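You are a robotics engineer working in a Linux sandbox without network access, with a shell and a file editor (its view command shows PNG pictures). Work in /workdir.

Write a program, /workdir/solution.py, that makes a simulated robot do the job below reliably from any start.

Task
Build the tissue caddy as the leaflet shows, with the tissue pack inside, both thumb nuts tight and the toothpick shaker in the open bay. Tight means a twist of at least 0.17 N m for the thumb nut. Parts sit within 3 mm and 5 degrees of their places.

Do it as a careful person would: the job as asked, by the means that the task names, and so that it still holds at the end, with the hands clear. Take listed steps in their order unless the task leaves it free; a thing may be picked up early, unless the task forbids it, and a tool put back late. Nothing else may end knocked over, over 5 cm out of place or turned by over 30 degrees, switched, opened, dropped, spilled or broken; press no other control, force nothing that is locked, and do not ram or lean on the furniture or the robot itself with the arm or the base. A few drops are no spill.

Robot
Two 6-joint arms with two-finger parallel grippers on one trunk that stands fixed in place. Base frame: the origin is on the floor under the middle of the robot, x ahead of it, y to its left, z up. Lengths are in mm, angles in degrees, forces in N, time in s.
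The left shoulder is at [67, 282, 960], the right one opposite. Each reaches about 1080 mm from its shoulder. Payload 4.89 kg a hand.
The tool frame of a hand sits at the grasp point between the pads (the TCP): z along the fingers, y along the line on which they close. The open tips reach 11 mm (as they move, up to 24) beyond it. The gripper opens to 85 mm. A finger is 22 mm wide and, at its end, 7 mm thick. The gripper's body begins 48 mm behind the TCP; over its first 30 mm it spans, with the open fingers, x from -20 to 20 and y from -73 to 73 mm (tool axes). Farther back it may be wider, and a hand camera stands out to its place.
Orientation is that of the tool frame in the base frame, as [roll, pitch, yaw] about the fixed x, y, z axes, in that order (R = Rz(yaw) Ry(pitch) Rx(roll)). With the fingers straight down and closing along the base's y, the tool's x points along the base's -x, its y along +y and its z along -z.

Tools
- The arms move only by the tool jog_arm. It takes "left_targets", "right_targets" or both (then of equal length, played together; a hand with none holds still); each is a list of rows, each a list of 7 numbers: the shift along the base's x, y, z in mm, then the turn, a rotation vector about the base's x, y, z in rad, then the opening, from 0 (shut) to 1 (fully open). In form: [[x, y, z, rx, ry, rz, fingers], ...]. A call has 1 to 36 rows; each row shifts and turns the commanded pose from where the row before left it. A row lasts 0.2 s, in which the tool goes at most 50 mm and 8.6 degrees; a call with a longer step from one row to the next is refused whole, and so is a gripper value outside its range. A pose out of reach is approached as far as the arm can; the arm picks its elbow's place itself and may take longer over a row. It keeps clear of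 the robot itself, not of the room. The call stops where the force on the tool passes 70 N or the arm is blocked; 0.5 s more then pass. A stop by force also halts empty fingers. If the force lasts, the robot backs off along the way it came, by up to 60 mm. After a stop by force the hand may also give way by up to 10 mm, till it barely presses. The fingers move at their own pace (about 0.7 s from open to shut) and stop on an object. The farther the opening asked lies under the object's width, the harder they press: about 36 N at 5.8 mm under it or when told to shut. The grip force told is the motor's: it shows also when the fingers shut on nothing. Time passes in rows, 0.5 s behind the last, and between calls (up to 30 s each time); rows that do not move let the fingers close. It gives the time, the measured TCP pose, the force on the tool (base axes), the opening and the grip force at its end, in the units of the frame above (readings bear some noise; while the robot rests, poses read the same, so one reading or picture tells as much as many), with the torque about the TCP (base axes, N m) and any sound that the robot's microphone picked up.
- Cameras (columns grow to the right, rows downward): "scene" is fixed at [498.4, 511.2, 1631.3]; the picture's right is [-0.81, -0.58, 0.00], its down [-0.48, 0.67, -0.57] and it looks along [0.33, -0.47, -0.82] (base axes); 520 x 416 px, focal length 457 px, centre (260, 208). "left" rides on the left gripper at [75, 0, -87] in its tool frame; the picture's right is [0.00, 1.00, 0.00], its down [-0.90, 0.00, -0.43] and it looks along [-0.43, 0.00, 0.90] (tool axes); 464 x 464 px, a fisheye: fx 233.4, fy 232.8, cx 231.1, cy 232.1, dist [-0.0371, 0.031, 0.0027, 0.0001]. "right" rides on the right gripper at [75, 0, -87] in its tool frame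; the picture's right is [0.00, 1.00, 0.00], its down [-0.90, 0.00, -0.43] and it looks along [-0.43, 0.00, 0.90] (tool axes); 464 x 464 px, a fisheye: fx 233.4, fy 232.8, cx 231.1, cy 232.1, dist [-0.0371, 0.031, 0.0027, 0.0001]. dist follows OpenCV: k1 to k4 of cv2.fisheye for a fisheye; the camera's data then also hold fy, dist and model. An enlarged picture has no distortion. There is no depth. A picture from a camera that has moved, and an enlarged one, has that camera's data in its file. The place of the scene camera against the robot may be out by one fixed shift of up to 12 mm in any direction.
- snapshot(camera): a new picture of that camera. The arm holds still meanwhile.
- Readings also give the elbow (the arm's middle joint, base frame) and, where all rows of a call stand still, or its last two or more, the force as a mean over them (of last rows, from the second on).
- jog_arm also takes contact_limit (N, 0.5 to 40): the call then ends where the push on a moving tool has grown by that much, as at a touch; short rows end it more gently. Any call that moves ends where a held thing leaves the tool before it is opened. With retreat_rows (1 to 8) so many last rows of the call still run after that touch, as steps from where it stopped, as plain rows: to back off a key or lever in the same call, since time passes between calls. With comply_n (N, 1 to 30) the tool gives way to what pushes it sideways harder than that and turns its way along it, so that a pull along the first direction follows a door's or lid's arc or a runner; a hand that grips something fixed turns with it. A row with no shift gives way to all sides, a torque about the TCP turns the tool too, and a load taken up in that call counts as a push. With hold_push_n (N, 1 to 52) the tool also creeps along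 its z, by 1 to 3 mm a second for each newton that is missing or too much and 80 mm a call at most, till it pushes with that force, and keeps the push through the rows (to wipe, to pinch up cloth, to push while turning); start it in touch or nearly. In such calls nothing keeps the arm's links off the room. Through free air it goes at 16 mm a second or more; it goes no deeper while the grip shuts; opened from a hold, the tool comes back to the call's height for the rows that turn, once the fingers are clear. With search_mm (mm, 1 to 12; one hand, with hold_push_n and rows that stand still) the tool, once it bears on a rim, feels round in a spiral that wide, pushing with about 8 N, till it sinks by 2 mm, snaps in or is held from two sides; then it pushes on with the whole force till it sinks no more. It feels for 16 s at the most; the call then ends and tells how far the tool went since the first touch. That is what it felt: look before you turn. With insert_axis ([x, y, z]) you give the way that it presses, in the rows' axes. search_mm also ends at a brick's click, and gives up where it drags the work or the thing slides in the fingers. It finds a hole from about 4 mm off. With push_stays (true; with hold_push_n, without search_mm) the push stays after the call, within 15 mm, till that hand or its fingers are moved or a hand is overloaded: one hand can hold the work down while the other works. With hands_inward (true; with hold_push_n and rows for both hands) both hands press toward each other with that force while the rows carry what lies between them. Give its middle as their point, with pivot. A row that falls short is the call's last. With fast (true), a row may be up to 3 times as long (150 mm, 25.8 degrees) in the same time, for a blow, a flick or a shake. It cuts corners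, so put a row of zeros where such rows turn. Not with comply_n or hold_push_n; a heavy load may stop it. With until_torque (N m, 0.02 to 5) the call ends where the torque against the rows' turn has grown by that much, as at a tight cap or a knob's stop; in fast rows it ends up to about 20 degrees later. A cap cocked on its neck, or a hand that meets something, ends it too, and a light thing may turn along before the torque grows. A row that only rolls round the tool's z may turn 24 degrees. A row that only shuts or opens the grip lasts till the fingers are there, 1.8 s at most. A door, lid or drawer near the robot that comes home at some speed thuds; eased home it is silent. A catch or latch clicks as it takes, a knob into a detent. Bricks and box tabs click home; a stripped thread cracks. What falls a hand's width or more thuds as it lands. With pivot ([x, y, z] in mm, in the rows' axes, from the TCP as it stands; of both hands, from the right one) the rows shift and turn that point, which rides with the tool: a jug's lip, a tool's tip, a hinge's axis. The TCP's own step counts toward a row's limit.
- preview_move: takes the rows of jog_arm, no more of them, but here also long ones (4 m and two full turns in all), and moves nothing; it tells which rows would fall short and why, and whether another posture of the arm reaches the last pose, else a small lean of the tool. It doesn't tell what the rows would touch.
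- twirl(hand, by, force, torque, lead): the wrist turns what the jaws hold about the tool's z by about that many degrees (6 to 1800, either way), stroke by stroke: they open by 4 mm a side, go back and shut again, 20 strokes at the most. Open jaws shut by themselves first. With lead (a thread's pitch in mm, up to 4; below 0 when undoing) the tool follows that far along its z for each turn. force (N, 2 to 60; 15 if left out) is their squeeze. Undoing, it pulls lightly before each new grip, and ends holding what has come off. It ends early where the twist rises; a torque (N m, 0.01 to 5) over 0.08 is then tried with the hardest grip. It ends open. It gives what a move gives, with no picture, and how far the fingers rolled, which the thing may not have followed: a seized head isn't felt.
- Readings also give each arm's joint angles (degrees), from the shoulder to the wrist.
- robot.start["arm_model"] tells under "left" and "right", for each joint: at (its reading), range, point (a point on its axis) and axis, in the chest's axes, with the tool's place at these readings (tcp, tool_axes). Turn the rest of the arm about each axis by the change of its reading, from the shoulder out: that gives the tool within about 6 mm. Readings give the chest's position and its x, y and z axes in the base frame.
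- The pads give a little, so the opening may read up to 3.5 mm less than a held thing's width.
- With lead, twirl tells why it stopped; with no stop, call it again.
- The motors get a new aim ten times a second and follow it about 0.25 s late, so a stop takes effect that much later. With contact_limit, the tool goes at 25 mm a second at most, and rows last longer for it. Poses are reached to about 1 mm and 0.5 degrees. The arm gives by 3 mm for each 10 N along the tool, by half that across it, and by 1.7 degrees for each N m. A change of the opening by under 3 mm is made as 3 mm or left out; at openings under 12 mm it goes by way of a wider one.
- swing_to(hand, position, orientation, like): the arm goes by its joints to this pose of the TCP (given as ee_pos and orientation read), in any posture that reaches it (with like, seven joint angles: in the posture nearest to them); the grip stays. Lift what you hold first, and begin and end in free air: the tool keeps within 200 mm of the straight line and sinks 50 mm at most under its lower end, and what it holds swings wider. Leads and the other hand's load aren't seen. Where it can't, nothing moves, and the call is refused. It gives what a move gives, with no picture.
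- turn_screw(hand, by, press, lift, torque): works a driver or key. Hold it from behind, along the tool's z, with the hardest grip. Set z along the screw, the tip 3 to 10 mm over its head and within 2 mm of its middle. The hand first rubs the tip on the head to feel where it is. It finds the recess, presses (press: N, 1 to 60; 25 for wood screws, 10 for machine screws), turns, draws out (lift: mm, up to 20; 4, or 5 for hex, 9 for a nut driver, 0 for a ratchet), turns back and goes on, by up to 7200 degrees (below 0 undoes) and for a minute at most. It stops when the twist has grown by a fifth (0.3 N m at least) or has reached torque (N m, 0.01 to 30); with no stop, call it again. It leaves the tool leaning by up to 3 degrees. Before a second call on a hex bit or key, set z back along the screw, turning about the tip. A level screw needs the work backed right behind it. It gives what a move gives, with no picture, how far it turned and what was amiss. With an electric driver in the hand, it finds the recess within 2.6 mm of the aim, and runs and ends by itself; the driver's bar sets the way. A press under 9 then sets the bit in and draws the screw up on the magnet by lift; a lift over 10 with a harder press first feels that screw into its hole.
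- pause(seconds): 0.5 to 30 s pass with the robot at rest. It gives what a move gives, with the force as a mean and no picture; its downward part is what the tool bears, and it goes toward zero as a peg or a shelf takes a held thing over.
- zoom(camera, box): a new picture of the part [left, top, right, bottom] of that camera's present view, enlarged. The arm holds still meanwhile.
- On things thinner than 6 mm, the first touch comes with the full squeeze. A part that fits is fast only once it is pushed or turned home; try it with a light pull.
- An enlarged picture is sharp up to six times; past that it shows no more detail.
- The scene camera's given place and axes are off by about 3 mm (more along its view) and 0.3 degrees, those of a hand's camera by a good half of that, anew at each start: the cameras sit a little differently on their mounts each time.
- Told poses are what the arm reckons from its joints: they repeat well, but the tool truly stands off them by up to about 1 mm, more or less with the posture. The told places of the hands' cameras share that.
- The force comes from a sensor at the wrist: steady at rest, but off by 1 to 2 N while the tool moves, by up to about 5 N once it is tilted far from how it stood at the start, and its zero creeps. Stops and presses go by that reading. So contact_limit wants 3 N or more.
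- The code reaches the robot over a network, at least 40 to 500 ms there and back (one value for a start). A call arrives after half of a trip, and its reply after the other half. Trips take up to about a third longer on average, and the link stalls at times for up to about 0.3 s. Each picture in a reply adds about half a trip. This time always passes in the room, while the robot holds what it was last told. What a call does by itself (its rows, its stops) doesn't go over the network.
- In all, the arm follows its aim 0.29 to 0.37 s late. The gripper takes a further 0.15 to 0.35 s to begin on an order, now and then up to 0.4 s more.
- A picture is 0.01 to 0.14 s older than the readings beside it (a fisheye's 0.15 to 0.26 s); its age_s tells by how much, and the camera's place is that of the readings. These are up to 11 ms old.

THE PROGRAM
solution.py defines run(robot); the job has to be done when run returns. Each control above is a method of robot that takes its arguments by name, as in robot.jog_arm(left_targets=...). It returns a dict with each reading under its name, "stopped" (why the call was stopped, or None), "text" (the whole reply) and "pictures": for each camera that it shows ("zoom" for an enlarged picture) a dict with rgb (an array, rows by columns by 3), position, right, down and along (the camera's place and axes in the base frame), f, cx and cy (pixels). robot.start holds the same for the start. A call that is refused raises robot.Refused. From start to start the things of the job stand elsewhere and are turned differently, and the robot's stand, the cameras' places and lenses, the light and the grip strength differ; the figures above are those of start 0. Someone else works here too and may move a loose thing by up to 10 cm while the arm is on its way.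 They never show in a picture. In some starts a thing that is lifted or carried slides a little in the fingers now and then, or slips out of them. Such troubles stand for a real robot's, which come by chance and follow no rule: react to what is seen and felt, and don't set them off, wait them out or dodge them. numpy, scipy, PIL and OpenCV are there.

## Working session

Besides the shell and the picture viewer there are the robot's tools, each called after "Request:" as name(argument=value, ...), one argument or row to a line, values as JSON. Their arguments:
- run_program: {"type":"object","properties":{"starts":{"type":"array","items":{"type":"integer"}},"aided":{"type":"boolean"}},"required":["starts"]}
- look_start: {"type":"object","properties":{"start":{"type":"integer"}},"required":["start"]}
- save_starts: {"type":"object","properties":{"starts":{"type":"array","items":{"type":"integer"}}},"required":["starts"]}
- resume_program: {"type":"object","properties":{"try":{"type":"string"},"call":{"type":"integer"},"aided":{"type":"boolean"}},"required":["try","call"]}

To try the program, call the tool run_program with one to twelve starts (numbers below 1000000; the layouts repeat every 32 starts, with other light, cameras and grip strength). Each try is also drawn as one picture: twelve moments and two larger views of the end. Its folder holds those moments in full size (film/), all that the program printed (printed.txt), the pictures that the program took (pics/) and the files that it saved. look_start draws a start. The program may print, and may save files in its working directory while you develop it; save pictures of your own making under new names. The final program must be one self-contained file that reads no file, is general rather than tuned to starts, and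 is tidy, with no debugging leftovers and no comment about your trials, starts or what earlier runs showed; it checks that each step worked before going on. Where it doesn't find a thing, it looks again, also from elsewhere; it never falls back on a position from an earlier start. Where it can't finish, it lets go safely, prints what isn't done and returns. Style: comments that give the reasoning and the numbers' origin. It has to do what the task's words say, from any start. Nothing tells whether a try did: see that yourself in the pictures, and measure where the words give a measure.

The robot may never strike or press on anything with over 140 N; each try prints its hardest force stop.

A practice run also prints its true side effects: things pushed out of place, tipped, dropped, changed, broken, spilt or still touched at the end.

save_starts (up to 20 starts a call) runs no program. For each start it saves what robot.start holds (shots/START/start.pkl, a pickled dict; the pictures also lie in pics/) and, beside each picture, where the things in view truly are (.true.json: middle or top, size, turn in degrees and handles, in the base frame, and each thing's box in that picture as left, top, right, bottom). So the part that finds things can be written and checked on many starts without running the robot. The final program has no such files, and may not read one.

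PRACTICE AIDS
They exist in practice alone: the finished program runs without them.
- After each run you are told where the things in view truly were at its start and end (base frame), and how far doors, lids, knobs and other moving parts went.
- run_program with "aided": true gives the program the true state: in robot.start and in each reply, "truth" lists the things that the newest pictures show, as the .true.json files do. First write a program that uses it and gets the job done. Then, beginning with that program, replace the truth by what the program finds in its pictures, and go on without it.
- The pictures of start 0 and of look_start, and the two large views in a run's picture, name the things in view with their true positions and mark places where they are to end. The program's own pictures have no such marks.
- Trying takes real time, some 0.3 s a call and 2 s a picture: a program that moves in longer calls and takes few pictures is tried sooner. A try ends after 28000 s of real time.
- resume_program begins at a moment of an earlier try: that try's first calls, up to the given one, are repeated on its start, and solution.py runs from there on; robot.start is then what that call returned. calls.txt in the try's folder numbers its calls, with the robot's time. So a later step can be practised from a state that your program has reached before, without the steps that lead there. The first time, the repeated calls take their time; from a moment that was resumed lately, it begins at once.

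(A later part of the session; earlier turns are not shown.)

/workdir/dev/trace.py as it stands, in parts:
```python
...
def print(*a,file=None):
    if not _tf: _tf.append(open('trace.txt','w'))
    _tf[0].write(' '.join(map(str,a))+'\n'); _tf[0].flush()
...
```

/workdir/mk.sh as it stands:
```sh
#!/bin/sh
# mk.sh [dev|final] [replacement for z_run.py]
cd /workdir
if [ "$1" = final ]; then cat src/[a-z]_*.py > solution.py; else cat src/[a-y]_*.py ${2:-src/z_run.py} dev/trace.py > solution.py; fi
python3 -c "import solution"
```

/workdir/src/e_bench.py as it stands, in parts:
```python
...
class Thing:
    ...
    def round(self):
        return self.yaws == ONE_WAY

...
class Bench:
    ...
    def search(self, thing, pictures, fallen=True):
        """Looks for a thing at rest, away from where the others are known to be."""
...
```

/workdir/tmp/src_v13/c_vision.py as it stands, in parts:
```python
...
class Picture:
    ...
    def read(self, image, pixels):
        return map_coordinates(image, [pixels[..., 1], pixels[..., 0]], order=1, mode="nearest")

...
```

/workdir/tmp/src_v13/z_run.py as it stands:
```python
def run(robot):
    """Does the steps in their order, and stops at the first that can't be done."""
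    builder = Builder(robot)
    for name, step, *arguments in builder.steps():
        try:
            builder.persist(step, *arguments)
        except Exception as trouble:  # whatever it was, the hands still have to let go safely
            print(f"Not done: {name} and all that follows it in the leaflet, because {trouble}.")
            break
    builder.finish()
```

Request:
run_program(
  starts=[28,8,16,20,22,4,19,31,14,27],
  aided=true,
)

```text
start 28: the program ran to its end; ended at 1450 s after 598 calls; force stops 0; side effects: none; picture: runs/060_start28/film.png
truly, at the start (base frame, mm): caddy frame middle [930.0, -23.0, 787.0], turned 98.0 degrees; cross panel middle [809.0, 146.0, 779.0], turned -13.0 degrees; cross panel middle [831.0, 240.0, 779.0], turned -13.0 degrees; cross panel middle [845.0, 302.0, 779.0], turned -13.0 degrees; long panel middle [852.0, 333.0, 779.0], turned -13.0 degrees; long panel middle [824.0, 209.0, 779.0], turned -13.0 degrees; short panel middle [816.0, 177.0, 779.0], turned -13.0 degrees; short panel middle [838.0, 271.0, 779.0], turned -13.0 degrees; tissue pack middle [826.0, -259.0, 765.0], turned 55.0 degrees; slotted lid middle [953.0, -299.0, 756.0], turned -88.0 degrees; toothpick shaker middle [812.0, -89.0, 783.0], turned -153.0 degrees; thumb nut middle [782.0, -17.0, 747.0], turned -145.0 degrees; thumb nut middle [742.0, 42.0, 747.0], turned 94.0 degrees; black tray middle [315.0, 880.0, 755.0], turned 0.0 degrees; lid rest middle [953.0, -299.0, 746.0], turned -88.0 degrees
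truly, at the end (base frame, mm): caddy frame middle [771.0, -24.0, 787.0], turned 83.0 degrees; cross panel middle [777.0, 20.0, 787.0], turned -7.0 degrees; cross panel middle [758.0, -128.0, 787.0], turned -7.0 degrees; cross panel middle [784.0, 80.0, 787.0], turned -7.0 degrees; long panel middle [807.0, -59.0, 787.0], turned -97.0 degrees; long panel middle [728.0, -49.0, 787.0], turned -97.0 degrees; short panel middle [740.0, 55.0, 787.0], turned -97.0 degrees; short panel middle [820.0, 45.0, 787.0], turned -97.0 degrees; tissue pack middle [767.0, -54.0, 781.0], turned 83.0 degrees; slotted lid middle [767.0, -54.0, 822.0], turned 83.0 degrees; toothpick shaker middle [780.0, 50.0, 799.0], turned 54.0 degrees; thumb nut middle [737.0, 26.0, 839.0], turned 153.0 degrees; thumb nut middle [798.0, -133.0, 839.0], turned 85.0 degrees; panel stand middle [831.0, 239.0, 753.0], turned -103.0 degrees

start 8: the program ran to its end; ended at 1171 s after 493 calls; force stops 0; side effects: none; picture: runs/060_start8/film.png
truly, at the start (base frame, mm): caddy frame middle [978.0, -121.0, 787.0], turned -98.0 degrees; cross panel middle [736.0, 73.0, 779.0], turned -10.0 degrees; cross panel middle [751.0, 168.0, 779.0], turned -10.0 degrees; cross panel middle [762.0, 231.0, 779.0], turned -10.0 degrees; long panel middle [767.0, 263.0, 779.0], turned -10.0 degrees; long panel middle [746.0, 137.0, 779.0], turned -10.0 degrees; short panel middle [741.0, 105.0, 779.0], turned -10.0 degrees; short panel middle [757.0, 200.0, 779.0], turned -10.0 degrees; tissue pack middle [816.0, -324.0, 765.0], turned -71.0 degrees; slotted lid middle [951.0, -363.0, 756.0], turned -102.0 degrees; toothpick shaker middle [791.0, -63.0, 783.0], turned 62.0 degrees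; thumb nut middle [856.0, 100.0, 747.0], turned -171.0 degrees; thumb nut middle [755.0, -426.0, 747.0], turned -66.0 degrees; panel stand middle [751.0, 168.0, 753.0], turned -100.0 degrees
truly, at the end (base frame, mm): caddy frame middle [714.0, -83.0, 787.0], turned -90.0 degrees; cross panel middle [715.0, -128.0, 787.0], turned 0.0 degrees; cross panel middle [714.0, 22.0, 787.0], turned 0.0 degrees; cross panel middle [715.0, -188.0, 787.0], turned 0.0 degrees; long panel middle [755.0, -54.0, 787.0], turned -90.0 degrees; long panel middle [675.0, -54.0, 787.0], turned -90.0 degrees; short panel middle [675.0, -159.0, 787.0], turned -90.0 degrees; short panel middle [754.0, -158.0, 787.0], turned -90.0 degrees; tissue pack middle [714.0, -54.0, 781.0], turned 91.0 degrees; slotted lid middle [714.0, -53.0, 822.0], turned -90.0 degrees; toothpick shaker middle [713.0, -164.0, 799.0], turned 168.0 degrees; thumb nut middle [755.0, -128.0, 839.0], turned 133.0 degrees; thumb nut middle [674.0, 22.0, 839.0], turned -89.0 degrees; panel stand middle [751.0, 165.0, 753.0], turned -99.0 degrees

start 16: the program ran to its end; ended at 1335 s after 551 calls; force stops 0; side effects: none; picture: runs/060_start16/film.png
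truly, at the start (base frame, mm): caddy frame middle [913.0, -127.0, 787.0], turned -100.0 degrees; cross panel middle [732.0, 17.0, 779.0], turned -13.0 degrees; cross panel middle [752.0, 111.0, 779.0], turned -13.0 degrees; cross panel middle [766.0, 173.0, 779.0], turned -13.0 degrees; long panel middle [773.0, 204.0, 779.0], turned -13.0 degrees; long panel middle [745.0, 79.0, 779.0], turned -13.0 degrees; short panel middle [738.0, 48.0, 779.0], turned -13.0 degrees; short panel middle [759.0, 142.0, 779.0], turned -13.0 degrees; tissue pack middle [750.0, -175.0, 765.0], turned -139.0 degrees; slotted lid middle [859.0, -427.0, 756.0], turned -56.0 degrees; toothpick shaker middle [724.0, -67.0, 783.0], turned 27.0 degrees; thumb nut middle [657.0, -314.0, 747.0], turned -76.0 degrees; thumb nut middle [736.0, -275.0, 747.0], turned -147.0 degrees; panel stand middle [752.0, 111.0, 753.0], turned -103.0 degrees; lid rest middle [859.0, -427.0, 746.0], turned -56.0 degrees
truly, at the end (base frame, mm): caddy frame middle [738.0, -110.0, 787.0], turned -158.0 degrees; cross panel middle [641.0, -150.0, 787.0], turned -68.0 degrees; cross panel middle [836.0, -70.0, 787.0], turned -68.0 degrees; cross panel middle [697.0, -127.0, 787.0], turned -68.0 degrees; long panel middle [781.0, -135.0, 787.0], turned 22.0 degrees; long panel middle [751.0, -61.0, 787.0], turned 22.0 degrees; short panel middle [654.0, -100.0, 787.0], turned 22.0 degrees; short panel middle [684.0, -175.0, 787.0], turned 22.0 degrees; tissue pack middle [765.0, -98.0, 781.0], turned -158.0 degrees; slotted lid middle [766.0, -98.0, 822.0], turned 22.0 degrees; toothpick shaker middle [669.0, -137.0, 799.0], turned 63.0 degrees; thumb nut middle [820.0, -33.0, 839.0], turned -18.0 degrees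; thumb nut middle [711.0, -163.0, 839.0], turned 92.0 degrees; lid rest middle [859.0, -427.0, 746.0], turned -56.0 degrees; panel stand middle [752.0, 110.0, 753.0], turned -102.0 degrees

start 20: the program ran to its end; ended at 1184 s after 462 calls; force stops 0; side effects: none; picture: runs/060_start20/film.png
truly, at the start (base frame, mm): caddy frame middle [885.0, -25.0, 787.0], turned -92.0 degrees; cross panel middle [824.0, 191.0, 779.0], turned -15.0 degrees; cross panel middle [849.0, 283.0, 779.0], turned -15.0 degrees; cross panel middle [865.0, 345.0, 779.0], turned -15.0 degrees; long panel middle [874.0, 376.0, 779.0], turned -15.0 degrees; long panel middle [840.0, 252.0, 779.0], turned -15.0 degrees; short panel middle [832.0, 222.0, 779.0], turned -15.0 degrees; short panel middle [857.0, 314.0, 779.0], turned -15.0 degrees; tissue pack middle [687.0, -195.0, 765.0], turned -59.0 degrees; slotted lid middle [872.0, -320.0, 756.0], turned -67.0 degrees; toothpick shaker middle [695.0, 49.0, 783.0], turned 81.0 degrees; thumb nut middle [725.0, 109.0, 747.0], turned -54.0 degrees; thumb nut middle [722.0, -53.0, 747.0], turned 7.0 degrees
truly, at the end (base frame, mm): caddy frame middle [769.0, -25.0, 787.0], turned -123.0 degrees; cross panel middle [745.0, -63.0, 787.0], turned -33.0 degrees; cross panel middle [827.0, 63.0, 787.0], turned -33.0 degrees; cross panel middle [712.0, -113.0, 787.0], turned -33.0 degrees; long panel middle [752.0, 22.0, 787.0], turned 57.0 degrees; long panel middle [819.0, -21.0, 787.0], turned 57.0 degrees; short panel middle [695.0, -66.0, 787.0], turned 57.0 degrees; short panel middle [762.0, -110.0, 787.0], turned 57.0 degrees; tissue pack middle [785.0, 0.0, 781.0], turned 57.0 degrees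; slotted lid middle [786.0, 0.0, 822.0], turned 57.0 degrees; toothpick shaker middle [729.0, -87.0, 799.0], turned -156.0 degrees; thumb nut middle [793.0, 85.0, 839.0], turned -173.0 degrees; thumb nut middle [778.0, -84.0, 839.0], turned 125.0 degrees; panel stand middle [849.0, 283.0, 753.0], turned -105.0 degrees; lid rest middle [872.0, -320.0, 746.0], turned -67.0 degrees

start 22: the program ran to its end; ended at 1471 s after 609 calls; force stops 0; side effects: none; picture: runs/060_start22/film.png
truly, at the start (base frame, mm): caddy frame middle [797.0, 25.0, 787.0], turned 15.0 degrees; cross panel middle [818.0, 180.0, 779.0], turned 2.0 degrees; cross panel middle [815.0, 276.0, 779.0], turned 2.0 degrees; cross panel middle [813.0, 340.0, 779.0], turned 2.0 degrees; long panel middle [812.0, 372.0, 779.0], turned 2.0 degrees; long panel middle [816.0, 244.0, 779.0], turned 2.0 degrees; short panel middle [817.0, 212.0, 779.0], turned 2.0 degrees; short panel middle [814.0, 308.0, 779.0], turned 2.0 degrees; tissue pack middle [770.0, -233.0, 765.0], turned -99.0 degrees; slotted lid middle [891.0, -236.0, 756.0], turned -95.0 degrees; toothpick shaker middle [770.0, -127.0, 783.0], turned -169.0 degrees; thumb nut middle [876.0, -96.0, 747.0], turned 79.0 degrees; thumb nut middle [946.0, -93.0, 747.0], turned 177.0 degrees; lid rest middle [891.0, -236.0, 746.0], turned -95.0 degrees
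truly, at the end (base frame, mm): caddy frame middle [748.0, 15.0, 787.0], turned 15.0 degrees; cross panel middle [850.0, 42.0, 787.0], turned -75.0 degrees; cross panel middle [647.0, -13.0, 787.0], turned -75.0 degrees; cross panel middle [792.0, 26.0, 787.0], turned -75.0 degrees; long panel middle [730.0, -32.0, 787.0], turned 15.0 degrees; long panel middle [709.0, 46.0, 787.0], turned 15.0 degrees; short panel middle [831.0, -4.0, 787.0], turned 15.0 degrees; short panel middle [811.0, 73.0, 787.0], turned 15.0 degrees; tissue pack middle [719.0, 7.0, 781.0], turned -165.0 degrees; slotted lid middle [720.0, 7.0, 822.0], turned -165.0 degrees; toothpick shaker middle [821.0, 34.0, 799.0], turned 69.0 degrees; thumb nut middle [781.0, 65.0, 839.0], turned -25.0 degrees; thumb nut middle [657.0, -51.0, 839.0], turned 42.0 degrees; panel stand middle [815.0, 276.0, 753.0], turned -88.0 degrees

start 4: the program ran to its end; ended at 1194 s after 469 calls; force stops 0; side effects: none; picture: runs/060_start4/film.png
truly, at the start (base frame, mm): caddy frame middle [910.0, -130.0, 787.0], turned -125.0 degrees; cross panel middle [852.0, 71.0, 779.0], turned -4.0 degrees; cross panel middle [859.0, 167.0, 779.0], turned -4.0 degrees; cross panel middle [864.0, 231.0, 779.0], turned -4.0 degrees; long panel middle [866.0, 263.0, 779.0], turned -4.0 degrees; long panel middle [856.0, 135.0, 779.0], turned -4.0 degrees; short panel middle [854.0, 103.0, 779.0], turned -4.0 degrees; short panel middle [861.0, 199.0, 779.0], turned -4.0 degrees; tissue pack middle [758.0, -360.0, 765.0], turned -21.0 degrees; slotted lid middle [960.0, -388.0, 756.0], turned -61.0 degrees; toothpick shaker middle [706.0, -65.0, 783.0], turned 128.0 degrees; thumb nut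 middle [704.0, -194.0, 747.0], turned -124.0 degrees; thumb nut middle [1000.0, 29.0, 747.0], turned -177.0 degrees; panel stand middle [859.0, 167.0, 753.0], turned -94.0 degrees
truly, at the end (base frame, mm): caddy frame middle [722.0, -24.0, 787.0], turned -85.0 degrees; cross panel middle [726.0, -69.0, 787.0], turned 5.0 degrees; cross panel middle [712.0, 81.0, 787.0], turned 5.0 degrees; cross panel middle [732.0, -129.0, 787.0], turned 5.0 degrees; long panel middle [680.0, 2.0, 787.0], turned -85.0 degrees; long panel middle [759.0, 9.0, 787.0], turned -85.0 degrees; short panel middle [689.0, -102.0, 787.0], turned -85.0 degrees; short panel middle [769.0, -94.0, 787.0], turned -85.0 degrees; tissue pack middle [719.0, 6.0, 781.0], turned 96.0 degrees; slotted lid middle [719.0, 6.0, 822.0], turned 95.0 degrees; toothpick shaker middle [729.0, -99.0, 799.0], turned 50.0 degrees; thumb nut middle [673.0, 77.0, 839.0], turned -131.0 degrees; thumb nut middle [766.0, -65.0, 839.0], turned 63.0 degrees

start 19: the program ran to its end; ended at 1725 s after 742 calls; force stops 0; side effects: tc shaker on the floor; picture: runs/060_start19/film.png
truly, at the start (base frame, mm): caddy frame middle [859.0, -148.0, 787.0], turned 84.0 degrees; cross panel middle [848.0, 49.0, 779.0], turned 13.0 degrees; cross panel middle [826.0, 142.0, 779.0], turned 13.0 degrees; cross panel middle [811.0, 204.0, 779.0], turned 13.0 degrees; long panel middle [804.0, 236.0, 779.0], turned 13.0 degrees; long panel middle [834.0, 111.0, 779.0], turned 13.0 degrees; short panel middle [841.0, 80.0, 779.0], turned 13.0 degrees; short panel middle [819.0, 173.0, 779.0], turned 13.0 degrees; tissue pack middle [830.0, -408.0, 765.0], turned -72.0 degrees; slotted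 lid middle [1004.0, -388.0, 756.0], turned -109.0 degrees; toothpick shaker middle [718.0, 36.0, 783.0], turned 174.0 degrees; thumb nut middle [697.0, -315.0, 747.0], turned 102.0 degrees; thumb nut middle [691.0, -140.0, 747.0], turned 81.0 degrees; panel stand middle [826.0, 142.0, 753.0], turned -77.0 degrees
truly, at the end (base frame, mm): caddy frame middle [709.0, -69.0, 787.0], turned 93.0 degrees; cross panel middle [713.0, -174.0, 787.0], turned 2.0 degrees; cross panel middle [706.0, -24.0, 787.0], turned 2.0 degrees; cross panel middle [704.0, 36.0, 787.0], turned 3.0 degrees; long panel middle [750.0, -97.0, 787.0], turned -87.0 degrees; long panel middle [670.0, -101.0, 787.0], turned -87.0 degrees; short panel middle [745.0, 7.0, 787.0], turned -88.0 degrees; short panel middle [665.0, 3.0, 787.0], turned -87.0 degrees; tissue pack middle [709.0, -100.0, 781.0], turned 93.0 degrees; slotted lid middle [709.0, -99.0, 822.0], turned -87.0 degrees; toothpick shaker middle [193.0, 182.0, 19.0], turned 60.0 degrees; thumb nut middle [667.0, -26.0, 839.0], turned 29.0 degrees; thumb nut middle [753.0, -172.0, 839.0], turned 128.0 degrees

start 31: the program ran to its end; ended at 1464 s after 531 calls; force stops 0; side effects: none; picture: runs/060_start31/film.png
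truly, at the start (base frame, mm): caddy frame middle [864.0, -64.0, 787.0], turned -103.0 degrees; cross panel middle [908.0, 118.0, 779.0], turned -11.0 degrees; cross panel middle [925.0, 213.0, 779.0], turned -11.0 degrees; cross panel middle [937.0, 275.0, 779.0], turned -11.0 degrees; long panel middle [943.0, 307.0, 779.0], turned -11.0 degrees; long panel middle [920.0, 181.0, 779.0], turned -11.0 degrees; short panel middle [914.0, 150.0, 779.0], turned -11.0 degrees; short panel middle [931.0, 244.0, 779.0], turned -11.0 degrees; tissue pack middle [732.0, -321.0, 765.0], turned -99.0 degrees; slotted lid middle [931.0, -338.0, 756.0], turned -64.0 degrees; toothpick shaker middle [996.0, -118.0, 783.0], turned -7.0 degrees; thumb nut middle [711.0, -71.0, 747.0], turned -43.0 degrees; thumb nut middle [1010.0, -60.0, 747.0], turned 162.0 degrees; lid rest middle [931.0, -338.0, 746.0], turned -64.0 degrees; panel stand middle [925.0, 213.0, 753.0], turned -101.0 degrees
truly, at the end (base frame, mm): caddy frame middle [776.0, 58.0, 787.0], turned -71.0 degrees; cross panel middle [792.0, 16.0, 787.0], turned 19.0 degrees; cross panel middle [743.0, 158.0, 787.0], turned 19.0 degrees; cross panel middle [811.0, -41.0, 787.0], turned 19.0 degrees; long panel middle [805.0, 99.0, 787.0], turned -71.0 degrees; long panel middle [729.0, 74.0, 787.0], turned -71.0 degrees; short panel middle [763.0, -25.0, 787.0], turned -71.0 degrees; short panel middle [839.0, 1.0, 787.0], turned -71.0 degrees; tissue pack middle [767.0, 87.0, 781.0], turned -71.0 degrees; slotted lid middle [767.0, 87.0, 822.0], turned -71.0 degrees; toothpick shaker middle [800.0, -12.0, 799.0], turned -14.0 degrees; thumb nut middle [705.0, 144.0, 839.0], turned 23.0 degrees; thumb nut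 middle [829.0, 28.0, 839.0], turned 158.0 degrees

start 14: the program ran to its end; ended at 1308 s after 551 calls; force stops 0; side effects: none; picture: runs/060_start14/film.png
truly, at the start (base frame, mm): caddy frame middle [882.0, -8.0, 787.0], turned -85.0 degrees; cross panel middle [849.0, 169.0, 779.0], turned 1.0 degrees; cross panel middle [848.0, 265.0, 779.0], turned 1.0 degrees; cross panel middle [847.0, 329.0, 779.0], turned 1.0 degrees; long panel middle [847.0, 361.0, 779.0], turned 1.0 degrees; long panel middle [848.0, 233.0, 779.0], turned 1.0 degrees; short panel middle [849.0, 201.0, 779.0], turned 1.0 degrees; short panel middle [848.0, 297.0, 779.0], turned 1.0 degrees; tissue pack middle [726.0, -265.0, 765.0], turned 165.0 degrees; slotted lid middle [899.0, -282.0, 756.0], turned -76.0 degrees; toothpick shaker middle [718.0, -43.0, 783.0], turned -10.0 degrees; thumb nut middle [736.0, 166.0, 747.0], turned 168.0 degrees; thumb nut middle [683.0, 17.0, 747.0], turned -23.0 degrees; black tray middle [215.0, 880.0, 755.0], turned 0.0 degrees; lid rest middle [899.0, -282.0, 746.0], turned -76.0 degrees
truly, at the end (base frame, mm): caddy frame middle [777.0, -19.0, 787.0], turned -115.0 degrees; cross panel middle [732.0, -114.0, 787.0], turned -25.0 degrees; cross panel middle [822.0, 76.0, 787.0], turned -25.0 degrees; cross panel middle [758.0, -59.0, 787.0], turned -25.0 degrees; long panel middle [754.0, 25.0, 787.0], turned 65.0 degrees; long panel middle [826.0, -8.0, 787.0], turned 65.0 degrees; short panel middle [709.0, -70.0, 787.0], turned -115.0 degrees; short panel middle [781.0, -104.0, 787.0], turned -115.0 degrees; tissue pack middle [789.0, 8.0, 781.0], turned -116.0 degrees; slotted lid middle [791.0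, 9.0, 822.0], turned 65.0 degrees; toothpick shaker middle [746.0, -87.0, 799.0], turned -147.0 degrees; thumb nut middle [785.0, 93.0, 839.0], turned 59.0 degrees; thumb nut middle [794.0, -76.0, 839.0], turned -95.0 degrees; panel stand middle [848.0, 265.0, 753.0], turned -89.0 degrees

start 27: the program ran to its end; ended at 1246 s after 559 calls; force stops 0; side effects: none; picture: runs/060_start27/film.png
truly, at the start (base frame, mm): caddy frame middle [801.0, -122.0, 787.0], turned 9.0 degrees; cross panel middle [894.0, 107.0, 779.0], turned -15.0 degrees; cross panel middle [918.0, 200.0, 779.0], turned -15.0 degrees; cross panel middle [934.0, 262.0, 779.0], turned -15.0 degrees; long panel middle [942.0, 293.0, 779.0], turned -15.0 degrees; long panel middle [910.0, 169.0, 779.0], turned -15.0 degrees; short panel middle [902.0, 138.0, 779.0], turned -15.0 degrees; short panel middle [926.0, 231.0, 779.0], turned -15.0 degrees; tissue pack middle [725.0, -364.0, 765.0], turned -165.0 degrees; slotted lid middle [882.0, -316.0, 756.0], turned -95.0 degrees; toothpick shaker middle [798.0, 284.0, 783.0], turned -66.0 degrees; thumb nut middle [969.0, -66.0, 747.0], turned -157.0 degrees; thumb nut middle [855.0, 51.0, 747.0], turned -13.0 degrees; panel stand middle [918.0, 200.0, 753.0], turned -105.0 degrees
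truly, at the end (base frame, mm): caddy frame middle [742.0, -71.0, 787.0], turned 49.0 degrees; cross panel middle [772.0, -38.0, 787.0], turned -41.0 degrees; cross panel middle [674.0, -151.0, 787.0], turned -41.0 degrees; cross panel middle [811.0, 8.0, 787.0], turned -41.0 degrees; long panel middle [753.0, -120.0, 787.0], turned 49.0 degrees; long panel middle [692.0, -68.0, 787.0], turned 49.0 degrees; short panel middle [822.0, -41.0, 787.0], turned 49.0 degrees; short panel middle [761.0, 11.0, 787.0], turned 49.0 degrees; tissue pack middle [723.0, -94.0, 781.0], turned -131.0 degrees; slotted lid middle [723.0, -94.0, 822.0], turned -131.0 degrees; toothpick shaker middle [792.0, -15.0, 799.0], turned -3.0 degrees; thumb nut middle [704.0, -177.0, 839.0], turned 78.0 degrees; thumb nut middle [741.0, -11.0, 839.0], turned 92.0 degrees
```

```bash
cd /workdir; cat > tmp/inj.py <<'E'
import glob,re,sys,numpy as np
for f in sorted(glob.glob(f'runs/{sys.argv[1]}_*/trace.txt')):
    L=open(f).read().split('\n'); print(f.split('/')[1],[x[14:60] for x in L if 'trying again' in x and 'arm was stopped: the held' not in x][:6])
    for i,l in enumerate(L):
        m=re.match(r'INJECTED drop of (.*?) ([\d.]+) \[(.*)\]',l)
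        if m:
            pos=np.array(m[3].split(),float)
            k=next((j for j in range(i,len(L)) if 'find_again '+m[1] in L[j]),None)
            x=k and next((x for x in L[k:] if x.startswith('   found') or 'is lost' in x),'')
            if x and 'found' in x:
                p=np.array(eval(re.search(r'\((.*?)\)',x)[1])); print('   ',m[1],m[2],'tcp',round(pos[2]-740),'moved',round(np.linalg.norm(p[:2]-pos[:2])),'z',round(p[2]-740),'tilt',x.split('tilt')[1])
            else: print('   ',m[1],m[2],'tcp',round(pos[2]-740),pos,'LOST')
E
python3 tmp/inj.py 060
```

```text
060_start14 []
    thumb nut 0.31 tcp 111 moved 13 z 0 tilt  0.00
    thumb nut 0.38 tcp 142 moved 119 z 15 tilt  180.00
    shaker 0.72 tcp 194 moved 74 z 19 tilt  89.02
060_start16 ['the right arm was stopped: stopped in row 5 (r']
    thumb nut 0.53 tcp 142 moved 66 z 15 tilt  180.00
    thumb nut 0.14 tcp 51 moved 23 z 0 tilt  0.00
    shaker 0.47 tcp 134 moved 43 z 0 tilt  0.00
060_start19 ['the shaker is lost', 'the shaker is lost', 'the shaker is lost', 'the shaker is lost', 'the shaker is lost', 'the shaker is lost']
    thumb nut 0.46 tcp 142 moved 35 z 4 tilt  44.00
    thumb nut 0.26 tcp 126 moved 26 z 11 tilt  84.00
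    shaker 0.50 tcp 194 [698.6  47.4 934.2] LOST
060_start20 []
    thumb nut 0.53 tcp 157 moved 13 z 11 tilt  84.01
    thumb nut 0.91 tcp 140 moved 1 z 92 tilt  2.90
    shaker 0.75 tcp 194 moved 34 z 86 tilt  0.00
060_start22 ['the right arm was stopped: stopped in row 18 (']
    thumb nut 0.40 tcp 127 moved 27 z 15 tilt  180.00
    thumb nut 0.21 tcp 97 moved 22 z 0 tilt  0.00
    shaker 0.46 tcp 195 moved 50 z 19 tilt  89.03
060_start27 []
    thumb nut 0.14 tcp 96 moved 27 z 0 tilt  0.00
    thumb nut 0.43 tcp 141 moved 43 z 15 tilt  180.00
    shaker 0.84 tcp 194 moved 239 z 19 tilt  89.04
060_start28 ["the thumb nut isn't where it was"]
    thumb nut 0.89 tcp 138 moved 91 z 15 tilt  180.00
    thumb nut 0.71 tcp 142 moved 63 z 0 tilt  0.00
    shaker 0.82 tcp 210 moved 41 z 86 tilt  0.00
060_start31 []
    thumb nut 0.12 tcp 81 moved 59 z 15 tilt  180.00
    thumb nut 0.38 tcp 127 moved 16 z 0 tilt  0.00
    shaker 0.15 tcp 108 moved 56 z 19 tilt  89.01
060_start4 ["the thumb nut isn't where it was"]
    thumb nut 0.66 tcp 142 moved 31 z 86 tilt  0.00
    thumb nut 0.23 tcp 66 moved 25 z 0 tilt  0.00
    shaker 0.57 tcp 194 moved 46 z 86 tilt  0.00
060_start8 ["the short panel isn't where it was", "the thumb nut isn't where it was"]
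    thumb nut 0.66 tcp 143 moved 44 z 86 tilt  0.00
    thumb nut 0.67 tcp 142 moved 30 z 0 tilt  0.00
    shaker 0.89 tcp 200 moved 5 z 17 tilt  0.00
```

```bash
cd /workdir; ./mk.sh final; python3 dev/lint.py; awk 'length>119' solution.py; diff tmp/final_v13.py solution.py; cp solution.py tmp/final_v14.py; cp -r src tmp/src_v14; ls runs | grep -c "start3[5-9][0-9]"; ls runs | grep -o "start[0-9]*" | sed 's/start//' | sort -n | tail -2
```

```text
unused run 2104
no doc gripper_shape 8
no doc __init__ 12
no doc __init__ 11
no doc __init__ 14
no doc __init__ 23
no doc misses 8
no doc choose 8
18c18
< from scipy.ndimage import gaussian_filter, gaussian_filter1d, map_coordinates
---
> from scipy.ndimage import gaussian_filter, gaussian_filter1d, map_coordinates, maximum_filter1d
763c763
<     def glide(self, goals, speed=10.0):
---
>     def glide(self, goals, speed=10.0, rest=1):
768c768
<         return self.follow(poses, 1)
---
>         return self.follow(poses, rest)
1059a1060,1073
>     def low_way(self, arm, load, goal):
>         """Poses that take a load to a goal just over the table, and just over what lies in its way."""
>         solids, hand = self.solids(self.leaflet, load), gripper(arm.width)
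> 
>         def clears(pose):  # by 15 mm, and under the load by as much as it can slide
>             gap = clearance(load.shape, shift(z=12 - SLIDE) @ pose @ load.local, solids)
>             return arm.reaches(pose, -np.inf) and min(gap, over_table(hand, pose), clearance(hand, pose, solids)) > 15
> 
>         poses = [shift(z=SLIDE + 4 - over_table(load.shape, pose @ load.local)) @ pose
>                  for pose in [arm.pose] + arm.between(arm.pose, goal, 15, 8, eased=False)]
>         rises = [next((rise for rise in range(0, 120, 15) if clears(shift(z=rise) @ pose)), 120) for pose in poses]
>         # It is up one pose early and stays up one pose longer, so that no step cuts a corner.
>         return [shift(z=rise) @ pose for rise, pose in zip(maximum_filter1d(rises, 3), poses)] + [goal]
> 
1062a1077,1078
>         if loads and loads[0].round:  # falling from higher up or at speed, it could roll off the table
>             return arm.expect(arm.glide(self.low_way(arm, loads[0], goal), 24, rest))
1070,1071c1086
<         # A thing that can roll would go a long way if it fell at speed.
<         arm.expect(arm.move(*vias, goal, speed=24 if any(load.round for load in loads) else 42, rest=rest))
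---
>         arm.expect(arm.move(*vias, goal, rest=rest))
8
356
357
```

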